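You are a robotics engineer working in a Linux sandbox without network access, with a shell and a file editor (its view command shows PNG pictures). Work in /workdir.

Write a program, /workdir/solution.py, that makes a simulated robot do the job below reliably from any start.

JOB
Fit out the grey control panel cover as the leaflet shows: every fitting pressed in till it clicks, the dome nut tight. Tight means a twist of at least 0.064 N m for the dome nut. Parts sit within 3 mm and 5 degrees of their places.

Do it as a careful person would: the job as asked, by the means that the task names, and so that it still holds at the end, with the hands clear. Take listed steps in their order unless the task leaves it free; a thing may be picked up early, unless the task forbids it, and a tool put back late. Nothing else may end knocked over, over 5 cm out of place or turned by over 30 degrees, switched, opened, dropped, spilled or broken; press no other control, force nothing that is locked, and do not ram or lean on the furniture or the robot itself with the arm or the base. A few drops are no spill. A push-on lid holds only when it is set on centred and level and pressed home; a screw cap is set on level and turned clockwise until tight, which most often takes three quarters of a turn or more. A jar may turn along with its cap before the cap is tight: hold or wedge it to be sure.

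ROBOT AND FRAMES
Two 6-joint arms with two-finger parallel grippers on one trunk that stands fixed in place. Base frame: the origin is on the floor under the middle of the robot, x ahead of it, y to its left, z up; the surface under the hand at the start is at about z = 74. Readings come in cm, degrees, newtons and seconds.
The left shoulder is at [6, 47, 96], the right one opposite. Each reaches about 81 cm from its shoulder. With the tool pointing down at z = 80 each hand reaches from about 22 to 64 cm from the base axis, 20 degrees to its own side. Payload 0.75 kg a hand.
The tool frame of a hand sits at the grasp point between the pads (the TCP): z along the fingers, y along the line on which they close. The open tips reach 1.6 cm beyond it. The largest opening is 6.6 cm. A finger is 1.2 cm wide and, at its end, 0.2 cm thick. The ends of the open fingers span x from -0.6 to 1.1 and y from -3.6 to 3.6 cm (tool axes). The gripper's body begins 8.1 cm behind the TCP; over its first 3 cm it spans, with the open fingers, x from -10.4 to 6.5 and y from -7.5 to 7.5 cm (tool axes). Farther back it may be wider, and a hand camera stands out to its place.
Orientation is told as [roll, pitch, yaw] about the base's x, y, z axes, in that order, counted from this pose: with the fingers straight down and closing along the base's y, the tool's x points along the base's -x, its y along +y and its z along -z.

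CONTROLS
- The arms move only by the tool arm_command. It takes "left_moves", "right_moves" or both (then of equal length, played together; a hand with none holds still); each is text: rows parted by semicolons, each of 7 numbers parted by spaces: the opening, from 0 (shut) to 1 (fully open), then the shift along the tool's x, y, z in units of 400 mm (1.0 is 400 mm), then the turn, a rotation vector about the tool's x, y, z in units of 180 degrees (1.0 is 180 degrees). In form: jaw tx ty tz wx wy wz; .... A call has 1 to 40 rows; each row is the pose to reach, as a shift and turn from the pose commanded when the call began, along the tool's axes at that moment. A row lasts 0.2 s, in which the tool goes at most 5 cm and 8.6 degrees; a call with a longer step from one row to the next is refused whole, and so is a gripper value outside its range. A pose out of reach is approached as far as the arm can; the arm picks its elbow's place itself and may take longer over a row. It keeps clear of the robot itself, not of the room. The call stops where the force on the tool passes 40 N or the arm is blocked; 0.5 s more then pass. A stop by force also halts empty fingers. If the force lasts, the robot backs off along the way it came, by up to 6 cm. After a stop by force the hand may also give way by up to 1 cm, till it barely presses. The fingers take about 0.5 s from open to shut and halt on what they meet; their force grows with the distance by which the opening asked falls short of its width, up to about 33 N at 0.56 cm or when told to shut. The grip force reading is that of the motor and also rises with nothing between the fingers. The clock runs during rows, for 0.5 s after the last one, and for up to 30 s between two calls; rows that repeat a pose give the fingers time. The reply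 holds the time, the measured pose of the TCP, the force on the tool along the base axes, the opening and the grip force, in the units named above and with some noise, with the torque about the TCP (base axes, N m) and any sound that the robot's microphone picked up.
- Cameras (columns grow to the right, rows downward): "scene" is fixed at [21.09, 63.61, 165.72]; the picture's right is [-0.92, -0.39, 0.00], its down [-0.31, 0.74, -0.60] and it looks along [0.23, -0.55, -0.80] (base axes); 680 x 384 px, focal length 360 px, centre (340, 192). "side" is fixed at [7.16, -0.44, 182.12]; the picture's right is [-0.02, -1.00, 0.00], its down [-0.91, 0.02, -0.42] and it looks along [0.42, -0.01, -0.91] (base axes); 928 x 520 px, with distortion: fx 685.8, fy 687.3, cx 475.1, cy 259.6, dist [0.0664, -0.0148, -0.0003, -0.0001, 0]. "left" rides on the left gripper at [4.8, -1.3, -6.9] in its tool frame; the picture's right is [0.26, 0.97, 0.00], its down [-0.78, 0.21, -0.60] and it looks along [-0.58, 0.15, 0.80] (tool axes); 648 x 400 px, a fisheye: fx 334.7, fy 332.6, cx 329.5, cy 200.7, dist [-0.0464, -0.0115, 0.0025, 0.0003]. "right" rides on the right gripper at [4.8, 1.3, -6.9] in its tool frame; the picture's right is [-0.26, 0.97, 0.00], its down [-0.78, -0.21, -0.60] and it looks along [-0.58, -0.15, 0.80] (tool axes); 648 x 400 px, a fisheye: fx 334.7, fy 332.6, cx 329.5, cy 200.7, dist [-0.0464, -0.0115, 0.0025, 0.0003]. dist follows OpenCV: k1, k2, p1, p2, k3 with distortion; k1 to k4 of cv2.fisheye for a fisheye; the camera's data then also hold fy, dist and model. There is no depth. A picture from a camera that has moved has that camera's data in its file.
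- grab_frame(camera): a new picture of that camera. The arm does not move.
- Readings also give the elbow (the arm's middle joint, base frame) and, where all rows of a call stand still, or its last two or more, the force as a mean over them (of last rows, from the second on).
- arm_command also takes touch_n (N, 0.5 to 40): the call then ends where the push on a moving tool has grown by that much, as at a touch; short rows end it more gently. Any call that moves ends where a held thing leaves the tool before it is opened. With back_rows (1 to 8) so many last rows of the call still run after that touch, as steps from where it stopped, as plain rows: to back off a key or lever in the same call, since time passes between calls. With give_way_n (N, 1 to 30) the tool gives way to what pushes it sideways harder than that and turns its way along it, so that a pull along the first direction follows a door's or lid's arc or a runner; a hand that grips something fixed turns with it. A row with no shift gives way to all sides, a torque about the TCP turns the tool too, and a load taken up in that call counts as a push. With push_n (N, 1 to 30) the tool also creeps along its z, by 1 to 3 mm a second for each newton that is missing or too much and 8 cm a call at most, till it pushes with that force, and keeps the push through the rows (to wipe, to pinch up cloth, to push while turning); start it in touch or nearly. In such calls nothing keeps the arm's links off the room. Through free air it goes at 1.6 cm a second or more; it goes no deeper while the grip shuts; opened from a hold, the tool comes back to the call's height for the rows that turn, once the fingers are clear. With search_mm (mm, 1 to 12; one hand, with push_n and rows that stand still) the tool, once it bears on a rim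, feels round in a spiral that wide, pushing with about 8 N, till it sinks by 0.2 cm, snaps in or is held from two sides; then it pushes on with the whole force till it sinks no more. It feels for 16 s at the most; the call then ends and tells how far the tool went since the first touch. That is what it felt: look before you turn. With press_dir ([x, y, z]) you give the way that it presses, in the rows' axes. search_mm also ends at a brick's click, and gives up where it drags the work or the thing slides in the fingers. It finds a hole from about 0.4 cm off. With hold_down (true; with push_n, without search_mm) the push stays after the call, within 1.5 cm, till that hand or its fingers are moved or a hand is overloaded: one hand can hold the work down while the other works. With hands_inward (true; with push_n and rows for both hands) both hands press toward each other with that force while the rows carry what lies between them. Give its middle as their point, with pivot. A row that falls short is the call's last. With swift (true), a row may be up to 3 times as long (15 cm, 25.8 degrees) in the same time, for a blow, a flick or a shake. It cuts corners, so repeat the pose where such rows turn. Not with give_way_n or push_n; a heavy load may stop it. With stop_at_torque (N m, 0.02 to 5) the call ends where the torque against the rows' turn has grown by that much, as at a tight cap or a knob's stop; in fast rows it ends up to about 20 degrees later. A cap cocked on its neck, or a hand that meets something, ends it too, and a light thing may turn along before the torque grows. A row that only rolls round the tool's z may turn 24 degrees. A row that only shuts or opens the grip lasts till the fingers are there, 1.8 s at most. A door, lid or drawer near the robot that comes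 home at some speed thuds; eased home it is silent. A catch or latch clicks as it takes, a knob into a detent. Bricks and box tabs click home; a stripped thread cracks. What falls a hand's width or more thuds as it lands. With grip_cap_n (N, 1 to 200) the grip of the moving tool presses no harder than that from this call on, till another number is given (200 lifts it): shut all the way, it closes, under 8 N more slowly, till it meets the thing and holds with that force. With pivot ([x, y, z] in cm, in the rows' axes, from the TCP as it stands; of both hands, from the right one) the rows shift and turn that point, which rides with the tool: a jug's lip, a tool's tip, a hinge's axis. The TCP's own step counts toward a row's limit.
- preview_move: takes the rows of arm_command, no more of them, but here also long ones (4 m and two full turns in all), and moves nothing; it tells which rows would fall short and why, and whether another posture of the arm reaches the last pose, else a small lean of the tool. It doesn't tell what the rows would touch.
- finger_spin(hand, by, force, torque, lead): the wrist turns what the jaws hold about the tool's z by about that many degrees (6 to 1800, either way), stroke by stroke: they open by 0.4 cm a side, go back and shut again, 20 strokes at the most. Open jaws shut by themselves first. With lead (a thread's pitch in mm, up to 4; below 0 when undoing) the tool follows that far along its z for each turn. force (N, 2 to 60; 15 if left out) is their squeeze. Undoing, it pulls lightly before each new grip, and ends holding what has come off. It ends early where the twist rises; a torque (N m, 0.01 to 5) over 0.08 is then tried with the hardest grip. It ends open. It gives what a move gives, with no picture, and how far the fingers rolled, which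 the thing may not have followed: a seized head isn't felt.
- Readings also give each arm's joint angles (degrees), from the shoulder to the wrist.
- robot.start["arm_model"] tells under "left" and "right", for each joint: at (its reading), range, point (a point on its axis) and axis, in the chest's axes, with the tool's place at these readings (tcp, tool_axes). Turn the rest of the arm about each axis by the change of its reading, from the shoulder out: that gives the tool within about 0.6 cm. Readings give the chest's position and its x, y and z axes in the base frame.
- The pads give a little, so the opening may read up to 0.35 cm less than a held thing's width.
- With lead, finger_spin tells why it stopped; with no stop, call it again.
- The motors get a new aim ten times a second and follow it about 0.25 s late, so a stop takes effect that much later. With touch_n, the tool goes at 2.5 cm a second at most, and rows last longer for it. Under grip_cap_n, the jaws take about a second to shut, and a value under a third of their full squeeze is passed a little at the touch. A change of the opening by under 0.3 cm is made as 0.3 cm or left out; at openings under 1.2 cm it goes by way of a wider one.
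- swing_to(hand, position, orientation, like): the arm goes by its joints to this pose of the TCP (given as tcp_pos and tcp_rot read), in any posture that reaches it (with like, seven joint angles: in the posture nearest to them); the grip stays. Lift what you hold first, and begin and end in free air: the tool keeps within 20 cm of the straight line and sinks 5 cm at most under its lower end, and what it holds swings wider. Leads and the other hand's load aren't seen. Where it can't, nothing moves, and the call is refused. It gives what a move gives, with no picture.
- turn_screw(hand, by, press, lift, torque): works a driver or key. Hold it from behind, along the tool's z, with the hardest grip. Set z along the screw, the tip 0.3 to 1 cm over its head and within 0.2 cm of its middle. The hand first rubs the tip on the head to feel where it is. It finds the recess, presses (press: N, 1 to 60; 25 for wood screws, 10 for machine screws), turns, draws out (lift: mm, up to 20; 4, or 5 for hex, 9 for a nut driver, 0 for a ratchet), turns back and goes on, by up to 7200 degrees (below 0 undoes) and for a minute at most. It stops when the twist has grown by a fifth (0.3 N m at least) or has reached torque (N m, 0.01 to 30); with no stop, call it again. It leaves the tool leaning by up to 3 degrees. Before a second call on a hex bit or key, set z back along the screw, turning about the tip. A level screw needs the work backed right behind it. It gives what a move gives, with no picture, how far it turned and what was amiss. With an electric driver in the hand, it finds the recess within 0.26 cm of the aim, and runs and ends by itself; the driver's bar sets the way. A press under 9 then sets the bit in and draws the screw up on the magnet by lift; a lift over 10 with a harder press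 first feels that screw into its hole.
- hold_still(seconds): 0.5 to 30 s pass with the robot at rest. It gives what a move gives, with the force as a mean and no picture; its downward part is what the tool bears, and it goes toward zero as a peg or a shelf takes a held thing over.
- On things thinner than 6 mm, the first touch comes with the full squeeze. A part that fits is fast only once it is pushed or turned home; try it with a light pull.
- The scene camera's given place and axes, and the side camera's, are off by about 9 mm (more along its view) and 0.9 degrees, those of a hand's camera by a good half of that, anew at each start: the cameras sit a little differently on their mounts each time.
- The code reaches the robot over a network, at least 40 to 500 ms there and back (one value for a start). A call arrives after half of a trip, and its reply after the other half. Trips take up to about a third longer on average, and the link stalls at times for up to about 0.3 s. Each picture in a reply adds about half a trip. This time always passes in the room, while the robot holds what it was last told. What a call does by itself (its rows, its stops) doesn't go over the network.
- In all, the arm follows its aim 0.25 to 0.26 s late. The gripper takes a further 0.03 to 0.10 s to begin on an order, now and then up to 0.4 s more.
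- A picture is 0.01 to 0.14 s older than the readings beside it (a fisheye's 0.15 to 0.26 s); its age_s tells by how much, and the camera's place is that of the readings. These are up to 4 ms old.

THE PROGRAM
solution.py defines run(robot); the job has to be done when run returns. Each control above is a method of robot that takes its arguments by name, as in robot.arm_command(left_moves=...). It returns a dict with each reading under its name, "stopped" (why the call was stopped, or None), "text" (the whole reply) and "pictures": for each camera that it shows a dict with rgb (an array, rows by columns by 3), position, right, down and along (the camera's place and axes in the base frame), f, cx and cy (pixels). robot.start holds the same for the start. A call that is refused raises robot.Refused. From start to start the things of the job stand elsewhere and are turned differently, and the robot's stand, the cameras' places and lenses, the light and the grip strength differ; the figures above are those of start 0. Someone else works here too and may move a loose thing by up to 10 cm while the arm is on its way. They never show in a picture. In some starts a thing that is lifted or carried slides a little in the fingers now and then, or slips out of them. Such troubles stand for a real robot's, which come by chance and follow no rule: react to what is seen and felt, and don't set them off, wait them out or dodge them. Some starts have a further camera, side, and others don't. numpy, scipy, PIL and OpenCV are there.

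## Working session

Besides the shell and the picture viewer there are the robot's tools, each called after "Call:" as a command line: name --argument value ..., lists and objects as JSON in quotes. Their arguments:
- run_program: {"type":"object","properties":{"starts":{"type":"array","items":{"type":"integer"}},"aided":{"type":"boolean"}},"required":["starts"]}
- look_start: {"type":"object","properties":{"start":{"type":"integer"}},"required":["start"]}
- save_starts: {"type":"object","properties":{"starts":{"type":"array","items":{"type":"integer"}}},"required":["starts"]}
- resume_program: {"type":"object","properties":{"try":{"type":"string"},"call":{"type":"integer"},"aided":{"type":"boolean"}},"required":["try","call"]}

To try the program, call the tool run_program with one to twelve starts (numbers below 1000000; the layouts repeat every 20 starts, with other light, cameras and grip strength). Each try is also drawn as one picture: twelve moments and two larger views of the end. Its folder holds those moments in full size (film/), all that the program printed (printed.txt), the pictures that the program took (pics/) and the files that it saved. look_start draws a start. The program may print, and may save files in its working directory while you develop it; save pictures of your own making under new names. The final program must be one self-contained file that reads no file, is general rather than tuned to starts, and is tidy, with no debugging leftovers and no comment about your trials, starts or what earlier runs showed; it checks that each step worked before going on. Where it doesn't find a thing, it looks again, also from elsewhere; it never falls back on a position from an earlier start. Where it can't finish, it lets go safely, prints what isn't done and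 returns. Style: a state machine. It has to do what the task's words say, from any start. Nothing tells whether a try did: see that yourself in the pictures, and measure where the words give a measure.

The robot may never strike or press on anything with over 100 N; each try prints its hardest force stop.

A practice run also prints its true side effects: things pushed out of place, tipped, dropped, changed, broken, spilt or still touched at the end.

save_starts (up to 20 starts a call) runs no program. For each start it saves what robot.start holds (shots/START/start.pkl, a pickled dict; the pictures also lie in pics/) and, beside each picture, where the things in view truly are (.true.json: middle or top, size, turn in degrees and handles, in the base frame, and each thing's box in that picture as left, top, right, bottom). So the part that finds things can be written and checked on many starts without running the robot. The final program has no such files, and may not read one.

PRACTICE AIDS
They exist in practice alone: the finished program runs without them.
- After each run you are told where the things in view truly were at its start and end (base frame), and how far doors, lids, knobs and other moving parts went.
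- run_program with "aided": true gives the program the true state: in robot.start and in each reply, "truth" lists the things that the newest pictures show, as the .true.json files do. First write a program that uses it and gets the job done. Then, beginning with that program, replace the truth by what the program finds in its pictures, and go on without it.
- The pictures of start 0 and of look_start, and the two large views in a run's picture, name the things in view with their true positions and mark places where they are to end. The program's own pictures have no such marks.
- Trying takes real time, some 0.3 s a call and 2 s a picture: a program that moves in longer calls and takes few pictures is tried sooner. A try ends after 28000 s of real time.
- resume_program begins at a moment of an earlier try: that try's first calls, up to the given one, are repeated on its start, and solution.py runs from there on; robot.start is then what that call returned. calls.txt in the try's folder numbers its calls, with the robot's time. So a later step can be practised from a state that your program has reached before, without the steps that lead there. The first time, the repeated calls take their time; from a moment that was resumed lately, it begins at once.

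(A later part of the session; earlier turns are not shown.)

```bash
cd /workdir; cat src/f_bench.py
```

```text
# --------------------------------------------------------------- the bench

OUTWARD = {"left": 1, "right": -1}


def relief(boxes):
    """The height of the table with level boxes on it, as a function of points."""
    poses, halves = np.array([pose for pose, _ in boxes]), np.array([half for _, half in boxes])

    def heights(points):
        local = np.einsum("bnk,bkj->bnj", points[:, :2] - poses[:, None, :2, 3], poses[:, :2, :2])
        return np.where((np.abs(local) < halves[:, None]).all(2), poses[:, 2, 3, None], TABLE).max(0)
    return heights


class View:
    """A picture from the camera of a hand at rest, with that hand's fingers masked."""

    def __init__(self, robot, arm):
        arm.send([arm.aim])
        self.picture = Picture(robot.grab_frame(camera=arm.side)["pictures"][arm.side])
        self.arm, self.hand = arm, arm.pose
        self.masks = [] if arm.mount is None else silhouettes(self.picture, fingers(arm.opening), arm.mount, 3)

    @property
    def camera(self):
        return self.hand @ inverse(self.arm.mount)

    def hide(self, held):
        """Masks the fitting in the hand as well."""
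        self.masks += silhouettes(self.picture, held.whole, self.arm.mount @ held.pose, 3)


class Bench:
    """What is known of the work: where the boards, the cover and the fittings are."""

    def __init__(self, robot):
        self.robot, self.survey = robot, Survey()
        self.arms = {side: Arm(robot, side, self.survey) for side in ("left", "right")}
        self.parts = [Fitting(*entry) for entry in KIT]
        self.found = set()                   # the boards and the cover, once they have been seen

    def on(self, carrier):
        return [part for part in self.parts if part.carrier == carrier]

    def under(self, part):
        """The fitting that another one is seated on."""
        return next(other for other in self.parts if other.kind == STANDS_ON[part.kind])

    def place(self, carrier):
        return np.eye(4) if carrier == "table" else self.survey.place(carrier)

    def where(self, part):
        return self.place(part.carrier) @ part.pose

    def put(self, part, carrier, pose):
        part.carrier, part.pose = carrier, inverse(self.place(carrier)) @ pose

    def bodies(self, carrier, eye):
        """A board or the cover and the fittings on it, the farthest from the eye first."""
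        base = BOARDS.get(carrier) or [Patch([COVER], "cover", 0.2 if eye[2] > 18 else 0.0)] + [
            patch for part in self.parts if part.kind not in STANDS_ON for patch in placed(hole(part.kind), part.seat)]
        parts = sorted(self.on(carrier), key=lambda p: (p.pose[2, 3] > 0.5, -math.dist(p.pose[:2, 3], eye[:2])))
        return [(base, np.eye(4))] + [(part.looks, part.pose) for part in parts], parts

    def calibrate(self, view):
        """Finds how the camera sits on its hand from the outlines of the fingers."""
        arm, best = view.arm, (0.0, None)
        given = inverse(view.picture.pose) @ arm.reading
        for depth in (0.0, 0.8, -0.8, 1.6, -1.6):
            guess = shift(z=depth) @ given
            motion, _, drawing = fit(view.picture, [(fingers(arm.opening), guess)], [0], np.eye(4),
                                     (0.4, 0.4, 0.6, 0.4, 0.4, 0.4), reaches=(14, 10, 7, 5, 3, 2), coarse=True)
            best = max(best, (drawing.score, motion @ guess), key=lambda entry: entry[0])
            if best[0] > 0.85:
                break
        if best[0] > 0.7:
            arm.mount = best[1]
            view.masks = silhouettes(view.picture, fingers(arm.opening), arm.mount, 3)
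        return best[0] > 0.7

    def search(self, view, carrier):
        """Seeks a board or the cover anywhere in a view. Returns its pose, or None."""
        if carrier == "cover":
            height, x, y, yaws = COVER_TOP, (30, 72), (-25, 35), range(-20, 21, 5)
        else:
            height, x, y, yaws = BOARD_TOP, (20, 90), sorted((0, 70 * OUTWARD[carrier])), range(-60, 61, 5)
        patches = [patch for body, pose in self.bodies(carrier, np.zeros(3))[0] for patch in placed(body, pose)]
        top = TopView(view.picture, view.camera, height, view.masks, 0.4, x, y)
        for x, y, yaw, _ in itertools.islice(top.find(patches, yaws), 2):
            pose = self.measure(view, carrier, level(x, y, height, yaw))
            if pose is not None:
                return pose
        return None

    def measure(self, view, carrier, guess=None, focus=None):
        """The pose of a board or the cover as this view shows it, or None.
        The survey learns from it. A guess stands for a thing that is not yet known."""
        arm, to_camera = view.arm, inverse(view.camera)
        if guess is None:
            pose, spread = self.place(carrier), 1.5 * self.survey.spread(arm, carrier)
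            pivot = shift(*apply(view.hand, FINGERTIP))
        else:
            pose, spread = guess, np.array([1.0, 1.0, 1.2, 3.0, 3.0, 3.0])
            pivot = shift(*apply(guess, (-7, 6 * OUTWARD[carrier], 0) if carrier in BOARDS else (0, 0, 0)))
        bodies, _ = self.bodies(carrier, apply(inverse(pose), view.camera[:3, 3]))
        bodies = [(patches, to_camera @ pose @ own) for patches, own in bodies]
        focus, fits = None if focus is None else apply(to_camera @ pose, focus), []
        for spread in (spread, np.maximum(2 * spread, (0.6, 0.6, 0.6, 1.5, 1.5, 1.5))):
            fits.append(fit(view.picture, bodies, range(len(bodies)), to_camera @ pivot, spread, view.masks,
                            coarse=spread[:3].max() > 0.3, focus=focus))
            if fits[-1][2].score > 0.6:
                break
        motion, covariance, drawing = max(fits, key=lambda result: result[2].score)
        view.drawing = drawing  # dev
        if drawing.score < (0.48 if guess is None else 0.55):
            return None
        seen = inverse(arm.mount) @ motion @ to_camera @ pose
        if guess is not None:
            self.survey.locate(carrier, (*guess[:3, 3], yaw_of(guess)), (5.0, 5.0, 0.3, 10.0))
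            arms = np.cross(pivot[:3, 3] - apply(view.hand, FINGERTIP), np.eye(3)).T * math.pi / 180
            carry = np.block([[np.eye(3), arms], [np.zeros((3, 3)), np.eye(3)]])
            covariance = carry @ covariance @ carry.T
        self.survey.loosen(carrier, 0.04)
        view.surprise = self.survey.surprise(arm, carrier, seen, covariance)  # dev
        if self.survey.surprise(arm, carrier, seen, covariance) > 6:
            self.survey.loosen(carrier, 2.0)
            if drawing.score < 0.6 or self.survey.surprise(arm, carrier, seen, covariance) > 6:
                return None
        self.survey.update(arm, carrier, seen, covariance)
        self.found.add(carrier)
        view.hand = arm.pose
        return view.hand @ seen

    def measure_around(self, view, part):
        """Measures what a fitting is on without that fitting, which may be out of place."""
        masks = view.masks
        view.masks = masks + silhouettes(view.picture, part.looks, inverse(view.camera) @ self.where(part), 12)
        pose = self.measure(view, part.carrier)
        view.masks = masks
        return pose

    def refine(self, view, part, base, spread):
        """Fits one fitting alone, on a board or the cover whose pose is known.
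        Returns its pose and how well it matched."""
        to_camera = inverse(view.camera)
        bodies, parts = self.bodies(part.carrier, apply(inverse(base), view.camera[:3, 3]))
        bodies = [(patches, to_camera @ base @ own) for patches, own in bodies]
        index = 1 + parts.index(part)
        motion, _, drawing = fit(view.picture, bodies, [index], bodies[index][1], spread, view.masks,
                                 reaches=(6, 4, 3, 2), coarse=spread[0] > 0.15)
        view.drawing = drawing  # dev
        return view.camera @ motion @ bodies[index][1], drawing.score

    def still_on(self, view, part, carrier):
        """Whether a missed fitting is in its place after all, on a board that may have been moved."""
        base = self.measure(view, carrier)
        if base is None:
            base = self.search(view, carrier)
        part.carrier = carrier
        if base is None or self.refine(view, part, base, (0.1, 0.1, 0.01, 0.1, 0.1, part.play))[1] < 0.5:
            part.carrier = None
        return part.carrier is not None

    def loose(self, view, part, pose, askew=False):
        """Fits a fitting that is in no pocket or hole, allowing if asked for it resting `askew`.
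        Returns its pose and how well it matched."""
        to_camera, pivot, fits = inverse(view.camera), level(*pose[:3, 3], yaw_of(pose)), []
        roll, play = (0.1 if part.round else 9.0, 6.0) if lying(pose) else (9.0, part.play)
        for spread in ((0.4, 0.4, 0.02, 0.1, 0.1, play), (0.5, 0.5, 0.6, roll, 9.0, play))[:1 + askew]:
            motion, _, drawing = fit(view.picture, [(part.whole, to_camera @ pose)], [0], to_camera @ pivot,
                                     spread, view.masks, reaches=(6, 4, 3, 2), coarse=True, alone=True)
            fits.append((view.camera @ motion @ to_camera @ pose, drawing.score - 0.1 * len(fits)))
            if not fits[1:] or fits[1][1] > fits[0][1]: view.drawing = drawing  # dev
            if drawing.score > 0.8:
                break
        return max(fits, key=lambda result: result[1])

    def in_hand(self, view, part):
        """The pose of the held fitting in the hand, allowing for it having slid or tipped if need be."""
        mount, best, most = view.arm.mount, part.pose, 0.3
        for spread in ((0.12, 0.03, 0.07, 0.5, 2.5, 0.5), (0.35, 0.05, 0.35, 1.0, 12.0, 1.0)):
            motion, _, drawing = fit(view.picture, [(part.whole, mount @ part.pose)], [0], mount @ shift(*FINGERTIP),
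                                     spread, view.masks, reaches=(6, 4, 3, 2), coarse=True, alone=True)
            note("held %.2f" % drawing.score, to_twist(shift(*-FINGERTIP) @ inverse(mount) @ motion @ mount @ shift(*FINGERTIP)))  # dev
            if drawing.score > most:
                best, most = inverse(mount) @ motion @ mount @ part.pose, drawing.score + 0.1
                view.drawing = drawing  # dev
            if drawing.score > 0.8:
                break
        return best

    def blocks(self):
        """The boards, the cover, its fixture and the leaflet as boxes: the top face's middle, and its half sizes."""
        boards = [(self.place(side) @ shift(-7.51, 6.0 * OUTWARD[side]), (12.18, 10.48)) for side in BOARDS]
        cover = self.place("cover")
        return boards + [(cover, (10.27, 17.3)), (cover @ shift(z=BOARD_TOP - COVER_TOP), (12.8, 19.8)),
                         (cover @ shift(27.0, 0.0, 20.0), (8.0, 20.0))]

    def room(self, part):
        """A test of whether a hand, so wide open, keeps clear of everything but a stray fitting at a pose.
        Its pocket and its seat always leave room."""
        floor = relief(self.blocks() + [(self.where(other) @ shift(z=other.size.height), (other.size.half * 2)[:2])
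                                        for other in self.parts if other is not part and other.carrier in self.found])

        def free(pose, hand, opening):
            if not part.strayed or np.array_equal(pose, self.place("cover") @ part.seat):
                return True
            points = apply(hand, hand_points(min(opening, FULL_OPENING)))
            return (points[:, 2] > floor(points)).all()
        return free

    def spot(self, view, part, last, distance):
        """Seeks a stray fitting within a distance of its last pose, at rest on the table, a board or the cover.
        Returns its pose, or None."""
        to_camera, masks, floor = inverse(view.camera), list(view.masks), relief(self.blocks())
        for other in self.parts:
            if other is not part and other.carrier in self.found:
                masks += silhouettes(view.picture, other.looks, to_camera @ self.where(other), 2)
        faces = [patch if len(patch.shapes) > 1 else patch._replace(colour=patch.colour.split()[0])
                 for patch in part.whole if patch.trust > 0]
        best, most = None, 0.65
        for height, rest in itertools.product((TABLE, BOARD_TOP, COVER_TOP), part.rests()):
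            yaws = range(0, 360, 10) if lying(rest) else [0] if part.round else range(-90, 90, 10)
            top = TopView(view.picture, view.camera, height + apply(rest, (0, 0, 0.8 * part.size.height))[2], masks,
                          0.15, *(last[:2, 3:] + np.array([-1, 1]) * (distance + 5)))
            places = (place for place in itertools.islice(top.find(placed(faces, rest), yaws, 7.0, 0.7), 12)
                      if math.dist(place[:2], last[:2, 3]) < distance and abs(floor(np.array([place]))[0] - height) < 1)
            for x, y, yaw, likeness in itertools.islice(places, 3):
                pose, score = self.loose(view, part, level(x, y, height, yaw) @ rest, askew=True)
                merit = score + 0.5 * likeness - 0.008 * math.dist((x, y), last[:2, 3]) - tilt_of(rest) / 1200
                if merit > 0.6: note("spot", pose[:3, 3], "%.0f %.2f %.2f %.2f" % (tilt_of(pose), likeness, score, merit))  # dev
                if merit > most:
                    best, most = pose, merit
                    view.best = view.drawing  # dev
        return best
```

```bash
cd /workdir; sed -n 1,300p src/g_job.py
```

```text
# ----------------------------------------------------------------- the job

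HANDLE = {"left": (-7.0, 4.0), "right": (-7.0, -4.5)}    # an empty pocket near a board's middle
VIEWPOINTS = {                               # for each arm, over its board and over the cover
    "left": {"left": ((46, 33), (52, 38), (38, 28)), "cover": ((42, 10), (38, 4), (44, 18))},
    "right": {"right": ((46, -23), (52, -30), (38, -25)), "cover": ((42, -8), (36, -4), (44, -14))},
}
LOOKOUTS = ((8, 0), (0, 0), (6, 10), (6, -10), (18, 0), (-8, 0))         # toward the shoulder and aside from a loss
PRESSED_BY_FINGERTIPS = ("grommet", "bezel", "window")   # too soft or too stiff to press home in the grip
LIGHT_GRIP = {"grommet": 6, "nut": 10}       # N: the one squashes, the other has to settle on its thread
MOST_PECKS, MOST_SETBACKS = 36, 8
ROLL, ROLL_RANGE = np.eye(6)[5], 162.0       # the last joint, and how far it is turned either way
NUT_RUN = 1020.0                             # the nut runs freely for at least so many degrees
TIGHT = 0.18                                 # N m: the twist that is asked for, and the wrist's friction on top


def likeliest_hole(misses):
    """Where to try next, as an offset from the place where the hole was seen."""
    grid = np.mgrid[-0.6:0.601:0.025, -0.6:0.601:0.025]
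    belief = (1 + (grid ** 2).sum(0) / 0.15 ** 2) ** -2
    for miss in misses:
        belief *= 1 - 0.9 * np.exp(-(((grid - miss[:, None, None]) ** 2).sum(0) / 0.1 ** 2) ** 2)
    return grid.reshape(2, -1)[:, cv2.GaussianBlur(belief, (0, 0), 3.0).argmax()]


def outward_from(side, point):
    """The level direction from a shoulder to a point."""
    direction = (point - SHOULDER[side]) * (1, 1, 0)
    return direction / np.linalg.norm(direction)


def facing_out(side, point, lean=0.0):
    """A hand's pose with its fingertips at a point and its camera looking away from the shoulder."""
    return leaning(math.degrees(math.atan2(*(SHOULDER[side] - point)[1::-1])), lean, point)


class Job:
    """The state machine. Each state is a method that returns the next state."""

    def __init__(self, robot):
        self.robot, self.bench = robot, Bench(robot)
        self.arm = self.bench.arms["left"]
        self.part = self.plan = None         # the fitting in work, and how it is to be moved
        self.source = self.seat = None       # its pose before and after the move
        self.relay = None                    # where it is to stand on the table first
        self.dragged = {}                    # how far boards have been drawn nearer
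        self.pecks, self.misses, self.drift = 0, [], np.zeros(2)         # of the search for its hole
        self.turned = 0.0                    # how far the nut has been screwed on

    # Helpers.

    def use(self, side):
        """Takes up work with one arm, with the other out of its way."""
        self.arm = self.bench.arms[side]
        self.park("left" if side == "right" else "right")
        return self.arm

    def park(self, side):
        arm, outward = self.bench.arms[side], OUTWARD[side]
        if outward * arm.tip[1] < 22:
            arm.travel(leaning(180 - 15 * outward, 0, (40, 36 * outward, 90)))

    def find(self, carrier):
        """Seeks a board or the cover from one viewpoint after another."""
        arm, bench = self.arm, self.bench
        for x, y in VIEWPOINTS[arm.side].get(carrier, ()):
            arm.travel(leaning(180, -5, (x, y, 101)))
            view = View(self.robot, arm)
            if arm.mount is None and not bench.calibrate(view):
                note("not calibrated")  # dev
                continue
            for held in bench.on("hand"):
                view.hide(held)
            pose = bench.measure(view, carrier) if carrier in bench.found else None
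            if pose is None:
                pose = bench.search(view, carrier)
            sketch(view, carrier)  # dev
            note("find", carrier, "%.2f" % view.drawing.score, bench.survey.state[12:])  # dev
            if pose is not None:
                return True
        return False

    def look(self, carrier):
        """A view of a board or the cover, and its pose (None if it isn't made out)."""
        view = View(self.robot, self.arm)
        pose = self.bench.measure(view, carrier)
        sketch(view, carrier)  # dev
        note(carrier, "%.2f" % view.drawing.score, "surprise %.1f" % getattr(view, "surprise", -1))  # dev
        return view, pose

    def sight(self):
        """The pose of the fitting under the hand, or None if it isn't there."""
        part = self.part
        if part.carrier == "table":
            view = View(self.robot, self.arm)
            pose, score = self.bench.loose(view, part, part.pose)
        else:
            view, base = self.look(part.carrier)
            if base is None:
                return None
            doubt = 0.3 if part.setbacks else 0.1
            pose, score = self.bench.refine(view, part, base, (doubt, doubt, 0.01, 0.1, 0.1, 5 * doubt * part.play))
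        sketch(view, "part")  # dev
        note("part %.2f" % score, "off", to_twist(inverse(self.bench.where(part)) @ pose))  # dev
        return pose if score > 0.3 else None

    def overlook(self, pose, height, back, aside):
        """A view of a place from a height, so far toward the shoulder and aside; None if the arm can't get there."""
        arm, point = self.arm, np.r_[pose[:2, 3], height]
        outward = outward_from(arm.side, point)
        for more in (0, 4, 8, -4):
            hand = facing_out(arm.side, point - (back + more) * outward + aside * np.cross(outward, (0, 0, 1)))
            if strain(arm.side, hand) < math.inf:
                arm.travel(hand)
                view = View(self.robot, arm)
                for carrier in (arm.side, "cover"):
                    self.bench.measure(view, carrier)
                return view
        return None

    def pinpoint(self, pose):
        """Takes two closer looks at what may be the stray fitting, and notes where the lines of sight meet."""
        part, lines = self.part, []
        for aside in (4, -4):
            view = self.overlook(pose, CRUISE, 0, aside)
            pose = view and self.bench.spot(view, part, pose, 3.0)
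            if view: view.drawing = getattr(view, "best", view.drawing); sketch(view, "near")  # dev
            if pose is None:
                return False
            lines.append((view.camera[:3, 3], apply(pose, (0, 0, 0.6 * part.size.height))))
        self.bench.put(part, "table", shift(*(crossing(lines) - lines[-1][1])) @ pose)
        note("RESULT stray", part.pose[:3, 3], "tilt %.0f" % tilt_of(part.pose), "moved", crossing(lines) - lines[-1][1])  # dev
        part.strayed = True
        return True

    def holding(self):
        return 0.4 * self.plan.grasp.width < self.arm.opening < self.plan.grasp.width + 0.6

    def raised(self, height):
        """The hand's pose with the held fitting so high above its seat."""
        return shift(z=height) @ self.seat @ inverse(self.part.pose)

    def peeking(self):
        """A pose above the seat from which the camera sees the hole past the held fitting."""
        height = self.part.entry + 1.9
        hand = self.raised(height)
        aside = max(self.part.size.half) + 0.3 - height * math.tan(math.radians(30 - self.plan.grasp.lean))
        return shift(*(-np.clip(aside, 0.0, 1.5) * hand[:2, 0])) @ hand

    def offset(self):
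        """The twist from the seat to the held fitting, in the base's axes."""
        at = shift(*self.seat[:3, 3])
        return to_twist(inverse(at) @ self.arm.pose @ self.part.pose @ inverse(self.seat) @ at)

    def snapped(self):
        return self.arm.sounds[-1:] == ["snap"]

    def popped(self):
        return self.arm.sounds[-1:] == ["pop"]

    def bear_down(self, most):
        """Pushes straight down, harder and harder, until a snap is heard."""
        arm, rest, force = self.arm, self.arm.aim, 0
        while not self.snapped() and force < most:
            harder = force + (6 if force else 12)
            forces = np.r_[np.linspace(force, harder, 4)[1:], harder]
            force = harder
            if arm.send([rest + arm.yielding((0, 0, -f)) for f in forces])["stopped"]:
                return
            note("force", force, arm.tip, arm.force)  # dev
        if force:
            arm.send([rest + arm.yielding((0, 0, -force / 2)), rest, rest])

    def let_go(self, clearance):
        """Stops pushing, opens the fingers by a clearance and draws them up."""
        arm = self.arm
        arm.lean(1.0)
        arm.grip(arm.opening + clearance)
        arm.move(shift(z=self.part.size.height + 1.0) @ arm.pose)

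    def slide_board(self, side, by):
        """Draws a board along with the shut fingertips in an empty pocket."""
        arm = self.use(side)

        def hand(height):
            poses = [facing_out(side, apply(board, (*HANDLE[side], height)), lean) for lean in (0, -10, -20)]
            return next((pose for pose in poses if stretch(side, pose) < 56.5), poses[-1])

        arm.jaw = 0.0
        for _ in range(2):
            board = self.bench.place(side)
            arm.travel(hand(1.5))
            board = self.look(side)[1]
            if board is not None or not self.find(side):
                break
        if board is None:
            return False
        arm.move(hand(0.5), 0.5)
        arm.reach(hand(-0.65))
        note("hooked", arm.tip - apply(hand(-0.65), FINGERTIP), arm.force)  # dev
        before = arm.tip
        arm.reach(shift(*by) @ hand(-0.65), 0.4)
        note("drawn", arm.tip - before, "for", by, arm.force)  # dev
        arm.lean(0.0)
        moved = (arm.tip - before) * (1, 1, 0)
        arm.move(shift(z=5.0) @ arm.pose)
        self.bench.survey.locate(side, (*(board[:3, 3] + moved), yaw_of(board)), (0.7, 0.7, 0.05, 4.0))
        return self.look(side)[1] is not None or self.find(side)

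    def peck(self):
        """Sets the peg down lightly on the likeliest place of the hole, always from the
        same side so that the joints' friction acts alike. Returns how deep it went."""
        arm, peg, aside = self.arm, self.part.entry, likeliest_hole(self.misses)
        outward = outward_from(arm.side, self.seat[:3, 3])
        back = -0.35 * outward + 0.25 * np.cross(outward, (0, 0, 1))
        path = [shift(z=max(peg + 0.6 - self.offset()[2], 0.0)) @ arm.pose]
        for share, height in itertools.zip_longest((1, 1, 0.4), (0.9, 0.9, 0.7, 0.5, 0.35, 0.2, 0.05, -0.1, -0.25), fillvalue=0):
            path.append(shift(*(np.r_[aside - self.drift, 0] + share * back)) @ self.raised(peg + height))
        arm.follow([arm.joints_for(pose) for pose in path], push=4.0)
        landed = self.offset()
        note("peck", aside, "landed", landed, "depth %.2f" % (peg - landed[2]), "Fz %.0f" % arm.force[2])  # dev
        self.drift += 0.4 * np.clip(landed[:2] - aside, -0.2, 0.2)
        self.misses.append(landed[:2])
        self.pecks += 1
        return peg - landed[2]

    # States.

    def survey(self):
        """Finds both boards and the cover."""
        for side, carrier in (("right", "right"), ("right", "cover"), ("left", "cover"), ("left", "left")):
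            self.use(side)
            if not self.find(carrier) and carrier != "cover":
                return self.finish
        ready = "cover" in self.bench.found and all(arm.mount is not None for arm in self.bench.arms.values())
        return self.choose if ready else self.finish

    def choose(self):
        """Picks the next fitting in the leaflet's order, and the hand and grasp for it."""
        bench = self.bench
        waiting = [part for part in bench.parts if not part.done]
        if not waiting:
            return self.finish
        part = self.part = min(waiting, key=lambda p: (p.step, p is not self.part, p.carrier != self.arm.side))
        if part.setbacks > MOST_SETBACKS:
            return self.give_up
        source, seat = bench.where(part), bench.place("cover") @ part.seat
        self.plan, self.relay = plan_route(part, bench.arms, source, seat, bench.room(part))
        note("PLAN", part.kind, self.plan.side, "%.1f" % self.plan.cost, self.plan.grasp, "relay" if self.relay is not None else "")  # dev
        far = self.plan.side is None or (part.carrier not in self.dragged and stretch(
            self.plan.side, hand_on(source @ self.plan.source, self.plan.grasp)) > 58)
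        if far and part.carrier in BOARDS and part.step > 4:
            return self.draw_nearer
        if self.plan.side is None:
            return self.give_up
        self.use(self.plan.side)
        return self.approach

    def draw_nearer(self):
        """Brings a board's far pockets within easy reach."""
        side, place = self.part.carrier, self.bench.where(self.part)[:3, 3]
        distance = np.clip(math.dist(place[:2], SHOULDER[side][:2]) - 56.0, 2.0, 10.0)
        by = -distance * outward_from(side, apply(self.bench.place(side), (*HANDLE[side], 0)))
        if side in self.dragged:
            self.part.setbacks += 3
        self.dragged[side] = self.dragged.get(side, 0.0) + by
        return self.choose if self.slide_board(side, by) else self.give_up

    def approach(self):
        """Brings the open fingers down around the fitting, by sight."""
        part, arm, plan = self.part, self.arm, self.plan
        arm.jaw = min(plan.grasp.width + 1.4, FULL_OPENING)
        above = shift(z=part.size.height + 1.0)
        arm.travel(above @ hand_on(self.bench.where(part) @ plan.source, plan.grasp))
        for _ in range(3):
            self.source = self.sight()
            if self.source is None:
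                return self.seek
            goal = hand_on(self.source @ plan.source, plan.grasp)
            miss = to_twist(inverse(shift(*arm.tip)) @ arm.pose @ inverse(above @ goal) @ shift(*arm.tip))
            note("miss", miss)  # dev
            if np.abs(miss[:3]).max() < 0.6 and np.abs(miss[3:]).max() < 2.5:
                break
            arm.move(above @ goal, 0.5)
        if np.hypot(*miss[:2]) > 0.25:
            arm.move(shift(z=-0.6) @ above @ goal)
        arm.settle(goal, 0.15, 0.13, 3)
        note("down", arm.tip - apply(goal, FINGERTIP))  # dev
        return self.grasp

    def seek(self):
        """Looks from higher up for a fitting that isn't where it was thought to be."""
        bench, part, arm = self.bench, self.part, self.arm
        carrier, last = part.carrier, arm.pose @ part.pose if part.carrier == "hand" else bench.where(part)
        note("RESULT seek", part.kind, carrier, last[:3, 3])  # dev
        part.carrier, part.setbacks, arm.jaw = None, part.setbacks + 1, FULL_OPENING
        for back, aside in LOOKOUTS:
            view = self.overlook(last, 92.0, back, aside)
            if view is None:
                continue
```

```bash
cd /workdir; sed -n 300,600p src/g_job.py
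```

```text
                continue
            if carrier in bench.found and bench.still_on(view, part, carrier):
                return self.choose
            pose = bench.spot(view, part, last, 25.0)
            view.drawing = getattr(view, "best", view.drawing); sketch(view, "far")  # dev
            if pose is not None and self.pinpoint(pose):
                return self.choose
        return self.give_up

    def grasp(self):
        part, arm, plan = self.part, self.arm, self.plan
        arm.grip(0, grip_cap_n=LIGHT_GRIP.get(part.kind, 200))
        note("opening", arm.opening, "for", plan.grasp.width)  # dev
        if not self.holding():
            self.let_go(1.4)
            return self.seek
        # The pads square the fitting up between them; along them it stays where it was.
        meant = hand_on(self.source @ plan.source, plan.grasp) @ shift(*FINGERTIP)
        slip = to_twist(inverse(arm.pose @ shift(*FINGERTIP)) @ meant)
        note("slip", slip)  # dev
        part.carrier = "hand"
        part.pose = (shift(*FINGERTIP) @ from_twist(slip * (1, 0, 1, 0, 1, 0)) @ shift(*-FINGERTIP)
                     @ inverse(hand_on(np.eye(4), plan.grasp)))
        self.pecks, self.misses, self.drift = 0, [], np.zeros(2)
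        return self.carry

    def carry(self):
        part, arm = self.part, self.arm
        place = self.bench.place("cover") @ part.seat if self.relay is None else self.relay
        self.seat = place @ self.plan.target
        lift = arm.line(arm.pose, shift(z=part.size.peg + 0.6) @ arm.pose, 0.5)
        arm.travel(self.peeking() if self.relay is None else self.raised(1.5), path=lift)
        if not self.holding():
            return self.seek
        return self.aim if self.relay is None else self.stand

    def stand(self):
        """Puts the fitting on the table, to be taken afresh."""
        part, arm = self.part, self.arm
        view = View(self.robot, arm)
        part.pose = self.bench.in_hand(view, part)
        sketch(view, "held")  # dev
        arm.move(self.raised(0.5))
        arm.reach(self.raised(-0.3), 0.15)
        note("stood", self.offset())  # dev
        if not self.holding():
            return self.seek
        self.bench.put(part, "table", shift(*self.offset()[:2]) @ self.relay)
        part.setbacks += not upright(self.relay)
        self.let_go(1.4)
        return self.choose

    def aim(self):
        """Sees how the fitting lies in the hand and where its hole is."""
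        bench, part, arm = self.bench, self.part, self.arm
        view = View(self.robot, arm)
        before, part.pose = part.pose, bench.in_hand(view, part)
        sketch(view, "held")  # dev
        view.hide(part)
        cover = bench.measure(view, "cover", focus=part.seat[:3, 3])
        sketch(view, "cover")  # dev
        note("cover %.2f" % view.drawing.score, "surprise %.1f" % getattr(view, "surprise", -1))  # dev
        if cover is None:
            part.setbacks += 1
            if part.setbacks > MOST_SETBACKS or not self.find("cover"):
                return self.give_up
            self.seat = bench.place("cover") @ part.seat @ self.plan.target
            arm.travel(shift(z=0.5 * part.setbacks) @ self.peeking())
            return self.aim
        seat, end = cover @ part.seat @ self.plan.target, (0, 0, -part.size.peg)
        change = apply(arm.pose @ part.pose, end) - apply(arm.pose @ before, end) - (seat - self.seat)[:3, 3]
        note("vs survey", to_twist(inverse(bench.place("cover") @ part.seat) @ cover @ part.seat), "change", change)  # dev
        if self.misses and np.hypot(*change[:2]) < 0.12:
            part.pose = before               # nothing new: the misses so far still count
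        else:
            self.seat, self.misses = seat, []
        arm.sounds.clear()
        arm.move(self.raised(part.entry + 0.9), 0.5)
        return self.insert

    def insert(self):
        depth = self.peck()
        if not self.holding():
            return self.seek
        if self.part.kind == "nut" and depth > 0.15:
            return self.start_nut
        if self.snapped() or depth > 0.45 or (depth > 0.25 and self.arm.force[2] < 7):
            return self.press
        return self.insert if self.pecks % 6 else self.back_off

    def back_off(self):
        """Lifts a fitting that hasn't found its hole, for another look."""
        self.arm.move(shift(z=self.part.entry + 0.9 - self.offset()[2]) @ self.arm.pose, 0.4)
        self.arm.move(self.peeking(), 0.5)
        if not self.holding():
            return self.seek
        if self.pecks < MOST_PECKS:
            return self.aim
        self.part.setbacks += 2
        self.relay = level(*RELAY, TABLE + self.part.size.peg, yaw_of(self.part.seat))
        return self.carry

    def press(self):
        """Presses the fitting home while it is still held."""
        part, arm = self.part, self.arm
        arm.reach(shift(*self.offset()[:2]) @ self.raised(-0.1))
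        note("home", self.offset(), arm.force)  # dev
        most = {"grommet": math.inf, "bezel": 0.4}.get(part.kind, part.size.peg - 0.4)       # these two tip in the grip
        if not self.snapped() and self.offset()[2] > most:
            return self.back_off
        if part.kind not in PRESSED_BY_FINGERTIPS + ("collar",):
            self.bear_down(24)
        return self.release

    def release(self):
        part = self.part
        part.carrier, part.pose, part.pushes = "cover", part.seat, 0
        self.let_go(1.0)
        part.done = self.snapped()
        note("RESULT", part.kind, part.done, self.pecks, self.arm.sounds)  # dev
        return self.choose if part.done else self.inspect if part.kind == "collar" else self.push

    def push(self):
        """Presses on a fitting in its hole with both fingertips until it clicks."""
        part = self.part
        plan = plan_push(part, self.bench.arms, self.seat)
        note("PUSH", plan.side, "%.1f" % plan.cost, plan.grasp)  # dev
        arm = self.use(plan.side)
        arm.jaw, goal = plan.grasp.width, hand_on(self.seat, plan.grasp)
        arm.travel(shift(z=1.2) @ goal, height=self.seat[2, 3] + part.size.height + 2.0)
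        arm.move(shift(z=0.6) @ goal)
        note("above", arm.tip - apply(goal, FINGERTIP))  # dev
        arm.sounds.clear()
        arm.reach(goal)
        note("on", arm.tip - apply(goal, FINGERTIP), arm.force)  # dev
        if arm.tip[2] < apply(goal, FINGERTIP)[2] + 0.95:
            self.bear_down(30)
        arm.move(shift(z=2.0) @ arm.pose)
        part.done, part.pushes = self.snapped(), part.pushes + 1
        note("RESULT pushed", part.kind, part.done)  # dev
        return self.choose if part.done else self.inspect

    def inspect(self):
        """Looks at a fitting that hasn't clicked. The collar never does: it only has to lie in its place.
        Any other is pressed once more, which must leave it flush, or taken out and put in again."""
        bench, part, arm = self.bench, self.part, self.arm
        arm.grip(FULL_OPENING)
        view = View(self.robot, arm)
        cover = bench.measure_around(view, part)
        if cover is None:
            return self.seek
        pose, score = bench.refine(view, part, cover, (0.25, 0.25, 0.5, 3.5, 3.5, part.play))
        sketch(view, "seated")  # dev
        off = to_twist(inverse(cover @ part.seat) @ pose)
        note("RESULT inspect %.2f" % score, off)  # dev
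        if score < 0.3:
            return self.seek
        in_hole = np.hypot(*off[:2]) < 0.3 and off[2] < 0.6 * part.size.peg
        flush = in_hole and off[2] < 0.1 and score > 0.6
        if in_hole and part.kind == "collar" or flush and part.pushes > 1:
            part.done = True
            return self.choose
        part.setbacks += 1
        if flush or in_hole and part.pushes % 2 and np.hypot(*off[3:5]) < 5:
            self.seat = cover @ part.seat
            return self.push
        part.pose = inverse(cover) @ pose
        return self.choose

    def start_nut(self):
        """Sets the nut down on the gland's thread."""
        part, arm = self.part, self.arm
        arm.follow(arm.line(arm.pose, shift(*self.offset()[:2]) @ self.raised(-0.05), 0.15), push=4.0)
        note("landed", self.offset(), arm.force)  # dev
        if self.offset()[2] > 0.22:
            return self.back_off
        part.carrier, part.pose, self.turned = "cover", part.seat, 0.0
        return self.regrip

    def regrip(self):
        """Winds the wrist back and takes the nut afresh, gently and square on its flats."""
        arm, width = self.arm, self.plan.grasp.width
        back = NUT_PERIOD * ((arm.joints[5] + ROLL_RANGE) // NUT_PERIOD)
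        joints = backward(arm.side, shift(z=0.1) @ hand_on(self.seat, self.plan.grasp))
        joints[5] = backward(arm.side, arm.pose)[5] - back
        arm.lean(2.0)
        for _ in range(3):
            arm.grip(width + 1.3)
            arm.move(shift(z=1.0) @ arm.pose, 0.5)
            arm.send([arm.aim - ROLL * back] * 2)
            arm.move(forward(arm.side, joints), 0.3)
            before = arm.pose  # dev
            arm.grip(0, grip_cap_n=5)
            note("regrip", (before - forward(arm.side, joints))[:3, 3], (arm.pose - before)[:3, 3], arm.opening, arm.sounds)  # dev
            if arm.opening < width + 0.07:
                break
            back = -NUT_PERIOD / 3
            joints[5] -= back
        if not self.holding():
            self.let_go(1.4)
            return self.give_up if self.turned else self.seek
        arm.lean(2.0)
        arm.grip(0, grip_cap_n=200)
        return self.screw

    def screw(self):
        """Turns the nut clockwise, slowly when it is nearly home. Bearing down on it keeps the gland in."""
        arm, start = self.arm, self.arm.joints[5]
        if self.popped():
            return self.press_gland
        if self.turned > 2 * NUT_RUN:
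            return self.give_up
        if start > ROLL_RANGE - 20:
            return self.regrip
        arm.lean(18.0)
        step = 10.0 if self.turned < NUT_RUN - 10 else 1.0
        angle = min(ROLL_RANGE - start, 38 * step, NUT_RUN - self.turned if step > 5 else math.inf)
        reply = arm.send([arm.aim + ROLL * a for a in np.linspace(0, angle, 2 + int(angle / step))[1:]], stop_at_torque=0.1 if step < 5 else 0.13)
        self.turned += arm.joints[5] - start
        note("turned %.0f" % self.turned, (arm.pose - self.seat)[:3, 3], "Fz %.0f" % arm.force[2], "T %.2f" % arm.twist, "lag %.1f" % (arm.aim[5] - arm.joints[5]), arm.opening, arm.sounds, bool(reply["stopped"]))  # dev
        return self.tighten if reply["stopped"] or arm.twist > 0.15 else self.screw

    def tighten(self):
        """Turns on in small steps until the wrist feels well over the twist that is asked for."""
        arm, start, felt = self.arm, self.arm.joints[5], 0
        arm.lean(12.0)
        while felt < 2 and arm.aim[5] < start + 8:
            arm.send([arm.aim + ROLL * (0.0 if felt else 0.8)] * 3)
            felt = felt + 1 if arm.twist > TIGHT else 0
            note("twist", arm.twist, "lag %.2f" % (arm.aim[5] - arm.joints[5]), "moved %.2f" % (arm.joints[5] - start), arm.opening)  # dev
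        self.turned += arm.joints[5] - start
        if felt < 2 or self.popped():
            return self.screw
        if self.turned < NUT_RUN - 200:
            return self.unscrew
        self.let_go(1.4)
        self.part.done = not self.popped()
        note("RESULT nut", self.part.done, "%.0f" % self.turned, arm.sounds)  # dev
        return self.choose if self.part.done else self.regrip

    def unscrew(self):
        """Takes off a nut that has jammed on its first turn, to set it on again."""
        part, arm = self.part, self.arm
        part.setbacks += 1
        note("RESULT jammed", self.turned)  # dev
        if arm.joints[5] - self.turned < -ROLL_RANGE - 5 or part.setbacks > MOST_SETBACKS:
            return self.give_up
        arm.lean(2.0)
        arm.send([arm.aim - ROLL * a for a in np.linspace(0, self.turned + 5, 30)])
        self.seat = level(*self.seat[:3, 3], yaw_of(arm.pose @ inverse(hand_on(np.eye(4), self.plan.grasp))))
        part.carrier, part.pose = "hand", inverse(arm.pose) @ self.seat
        return self.back_off

    def press_gland(self):
        """Presses the gland in again when it has sprung out, by its corners on both sides of the nut."""
        part, arm, cover = self.part, self.arm, self.bench.place("cover")
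        part.setbacks += 1
        if part.setbacks > MOST_SETBACKS:
            self.bench.under(part).done = False
            return self.give_up
        back = (yaw_of(cover) + 45 - yaw_of(arm.pose @ frame(DOWN))) % 90
        back -= 90 * (arm.joints[5] - back < -ROLL_RANGE)
        arm.lean(8.0)
        arm.send([arm.aim - ROLL * a for a in np.linspace(0, back, 10)])
        self.turned -= back
        arm.lean(2.0)
        arm.grip(self.plan.grasp.width + 0.25)
        arm.reach(shift(z=cover[2, 3] + 1.0 - arm.tip[2]) @ arm.pose)
        note("on gland", arm.tip[2] - cover[2, 3], arm.force, arm.opening)  # dev
        self.bear_down(30)
        note("RESULT gland again", self.snapped(), "%.0f" % self.turned)  # dev
        arm.move(shift(z=0.6) @ arm.pose)
        return self.regrip

    def give_up(self):
        """Sets down or lets go of what the hand still holds."""
        part, arm = self.part, self.arm
        note("RESULT GIVE UP", part.kind, part.carrier, arm.opening)  # dev
        if part.carrier == "hand" and self.holding():
            self.seat = level(*RELAY, TABLE + part.size.peg, yaw_of(self.seat))
            arm.travel(self.raised(1.5))
            arm.reach(self.raised(-0.2))
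        self.let_go(1.4)
        return self.finish

    def finish(self):
        """Puts the boards back, takes the hands away and tells what isn't done."""
        for side, by in self.dragged.items():
            if not self.slide_board(side, -by):
                print(f"The {side} board may not be back in its place.")
        for side, arm in self.bench.arms.items():
            arm.travel(leaning(180, 0, (42, 50 * OUTWARD[side], 98)))
        missing = [part.kind for part in self.bench.parts if not part.done]
        print("Not fitted: " + ", ".join(missing) + "." if missing else "All fittings are in and the dome nut is tight.")
        return None
```

```bash
cd /workdir; cat t26.py; echo ------; cat dropx.py; echo -----; cat t25.py; echo ----; cat build.py; cat ed.py; cat res.sh
```

```text
from rp import *
D=pickle.load(open('near_032.pkl','rb'))
def attitudes(part):
    spins=[0] if part.round or part.kind=='nut' else range(0,90 if part.kind=='gland' else 180,30)
    for tilt in range(0,181,30):
        for az in np.linspace(0,360,max(1,round(12*math.sin(math.radians(tilt)))),endpoint=False):
            for spin in spins: yield turn(2,az)@turn(1,tilt)@turn(2,spin)
def one(view,part,pose,spread,reaches=(6,4,3,2)):
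    tc=inverse(view.camera); c=apply(pose,(0,0,0.6*part.size.height))
    m,_,d=fit(view.picture,[(part.whole,tc@pose)],[0],tc@shift(*c),spread,view.masks,reaches=reaches,coarse=True,alone=True)
    return view.camera@m@tc@pose,d
def job(i):
    run,n,j,views,poses,lines,t=D[i]; part=j.part
    if max(part.size.half)>=2: return None
    fresh=Fitting(part.step,part.kind,'left',(0,0),part.seat[:2,3]); part.whole=fresh.whole
    for v in views: v.picture.rgb=v.picture.data['rgb'].astype(np.float32)
    c=crossing(lines); res=[]; t0=time.time()
    for R in attitudes(part):
        pose=frame(R,c-R@(0,0,0.6*part.size.height))
        p,d=one(views[0],part,pose,(0.2,0.2,0.05,8,8,8),(4,2)); res.append((d.score,p))
    res.sort(key=lambda e:-e[0]); out=[]
    for s,p in res[:8]:
        p2,d2=one(views[1],part,p,(0.15,0.15,0.1,4,4,4)); p1,d1=one(views[0],part,p2,(0.1,0.1,0.05,.1,.1,.1))
        out.append((d1.score+d2.score,p2,d1,d2))
    out.sort(key=lambda e:-e[0])
    ims=[]
    for v,d in zip(views,out[0][2:]):
        q=v.picture.project(apply(inverse(v.camera),c)); ims.append(crop(overlay(d,1.5),*(q*1.5),150,150,1))
    im=np.vstack(ims); cv2.putText(im,str(i),(2,12),0,0.45,(255,255,255))
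    return '%d %s T%s old %.0f | %s %.0fs'%(i,part.kind,t and t['tilt'],tilt_of(poses[1]),' '.join('%.0f:%.2f'%(tilt_of(p),s) for s,p,*_ in out[:5]),time.time()-t0),im
if __name__=='__main__':
    import multiprocessing as mp
    sel=list(map(int,sys.argv[1:])) or range(len(D))
    R=[r for r in mp.Pool(2).map(job,sel,1) if r]
    for r in R: print(r[0])
    grid([r[1] for r in R][:36],12)
------
import sys; sys.path.insert(0,'/workdir')
from drv import *
NAME={'rivet':'push rivet','grille':'vent grille','grommet':'rubber grommet','key':'push key','gland':'cable gland','bezel':'display bezel','collar':'stop collar'}
def hook(job,R,state):
    part,arm=job.part,job.arm
    if state.__name__=='seek':
        def seek():
            last=arm.pose@part.pose if part.carrier=='hand' else job.bench.where(part)
            nxt=job.seek(); name=NAME.get(part.kind,'lamp lens' if 'lamp' in part.kind else '')
            T=[x for x in R.hist[-1][3].get('truth',[]) if x['name']==name and math.dist(x['centre'][:2],last[:2,3])<25]
            c=apply(job.bench.where(part),(0,0,(part.size.height-part.size.peg)/2)) if part.carrier else last[:3,3]
            R.say('RESULT truth',nxt.__name__,c,sorted([(round(math.dist(x['centre'],c),1),x['centre'],x['tilt']) for x in T])[:2])
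            return nxt
        return seek
    if state.__name__!='carry' or getattr(part,'dropped',0): return
    def drop():
        part.dropped=1
        rng=np.random.default_rng(R.n+start_no()); frac=rng.uniform(0.1,0.85); info={}
        def cmd(**kw):
            key=arm.side+'_moves'; rows=kw[key].split(';')
            k=info['k']=int(frac*len(rows))
            kw[key]=';'.join(r if i<k else ' '.join(['%.4f'%min(1,(arm.opening0+0.8)/FULL_OPENING)]+r.split()[1:]) for i,r in enumerate(rows[:k+3]))
            raise StopIteration(R.__getattr__('arm_command')(**kw))
        arm.opening0=arm.opening
        R.arm_command=cmd
        try: job.carry()
        except StopIteration as e: rep=e.args[0]
        del R.arm_command
        arm.read(rep)
        kw=R.hist[-1][2]; last=np.array(kw[arm.side+'_moves'].split(';')[-1].split()[1:],float)*(40,40,40,180,180,180)
        arm.aim=backward(arm.side,forward(arm.side,job.aim0)@from_twist(last))
        R.say('RESULT DROP',part.kind,(arm.pose@part.pose)[:3,3],'row',info['k'])
        return job.seek
    job.aim0=job.arm.aim
    return drop
def run(robot): drive(robot,hook=hook)
-----
# near-view data set from a forced-drop run
from rp import *
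import re
NAME={'rivet':'push rivet','grille':'vent grille','grommet':'rubber grommet','key':'push key','gland':'cable gland','bezel':'display bezel','collar':'stop collar'}
def near_cases(tag):
    for d in sorted(glob.glob('runs/%s_*'%tag)):
        run=d[5:]; grabs=[]; n=0; S=dict(states(run,'seek'))
        for l in open(d+'/dev.txt'):
            m=re.match(r'#(\d+) .*? (\w+) ',l)
            if l.startswith('#'):
                n=int(l[1:].split()[0])
                if "grab_frame" in l and ("'left'" in l or "'right'" in l): grabs.append(n)
            if '== seek' in l: at=n
            if 'RESULT stray' in l:
                p=np.array(l.split('[')[1].split(']')[0].split(),float)
                yield run,S[at],grabs[-2:],p
if __name__=='__main__':
    out=[]
    for run,f,(a,b_),p in near_cases(sys.argv[1]):
        j=load(f); part=j.part; b=j.bench; part.carrier=None; views=[]; lines=[]; pose=shift(*p); poses=[]
        for n in (a,b_):
            v=view_at(run,j,n)
            for c in (j.arm.side,'cover'): b.measure(v,c)
            q=b.spot(v,part,pose,3.0); pose=pose if q is None else q; poses.append(pose)
            lines.append((v.camera[:3,3],apply(pose,(0,0,0.6*part.size.height))))
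            v.drawing=v.best=None; v.picture._blurred={}; views.append(v)
        for arm in b.arms.values(): arm.__dict__.pop('send',None)
        name=NAME.get(part.kind,'lamp lens' if 'lamp' in part.kind else '')
        T=[x for x in hist(run)[b_][2]['truth'] if x['name']==name and math.dist(x['centre'][:2],p[:2])<3]
        t=min(T,key=lambda x:math.dist(x['centre'],p)) if T else None
        for v in views: v.picture.rgb=None
        out.append((run,a,j,views,poses,lines,t))
    pickle.dump(out,open('near_%s.pkl'%sys.argv[1],'wb')); print(len(out)); print(out[0][-1])
----
# joins src/ into one file without the development lines
import glob,re,sys,ast
head='''"""Fits out the control panel cover as its leaflet shows.

The hand cameras find the two parts boards, the cover and each fitting by laying
drawn outlines on their pictures. A state machine (Job) then takes the fittings in
the leaflet's order, feels each into its hole, presses it in until it clicks, and
screws the dome nut tight.
"""

import itertools
import math
from collections import namedtuple

import cv2
import numpy as np
from scipy.spatial.transform import Rotation
'''
tail='''def run(robot):
    state = Job(robot).survey
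    while state is not None:
        state = state()
'''
parts=[head]
for f in sorted(glob.glob('/workdir/src/[a-z]_*.py')):
    parts.append(''.join(l for l in open(f) if not l.rstrip().endswith('# dev')).strip('\n')+'\n')
parts.append(tail)
text='\n\n'.join(parts)
ast.parse(text)
assert 'note(' not in text and 'sketch(' not in text and '# dev' not in text
open(sys.argv[1] if len(sys.argv)>1 else '/workdir/final.py','w').write(text)
print(len(text.splitlines()),'lines')
def sub(f,a,b):
    f='/workdir/src/'+f; s=open(f).read(); assert s.count(a)==1,(f,a,s.count(a))
    open(f,'w').write(s.replace(a,b))
#!/bin/bash
# batch summary: res.sh NNN
for d in runs/$1_start*; do echo "${d#runs/} $(grep -o '^#[0-9]* t=[0-9]*' $d/dev.txt | tail -1): $(grep -h RESULT $d/dev.txt | sed "s/ *RESULT //; s/ \['snap'\]//; s/ \[\]//; s/ True//; s/ False/!/; s/ lamp//; s/pushed [a-z]*/P/; s/  */ /g" | tr '\n' ';')"; grep -A30 Traceback $d/dev.txt | tail -8; done
```

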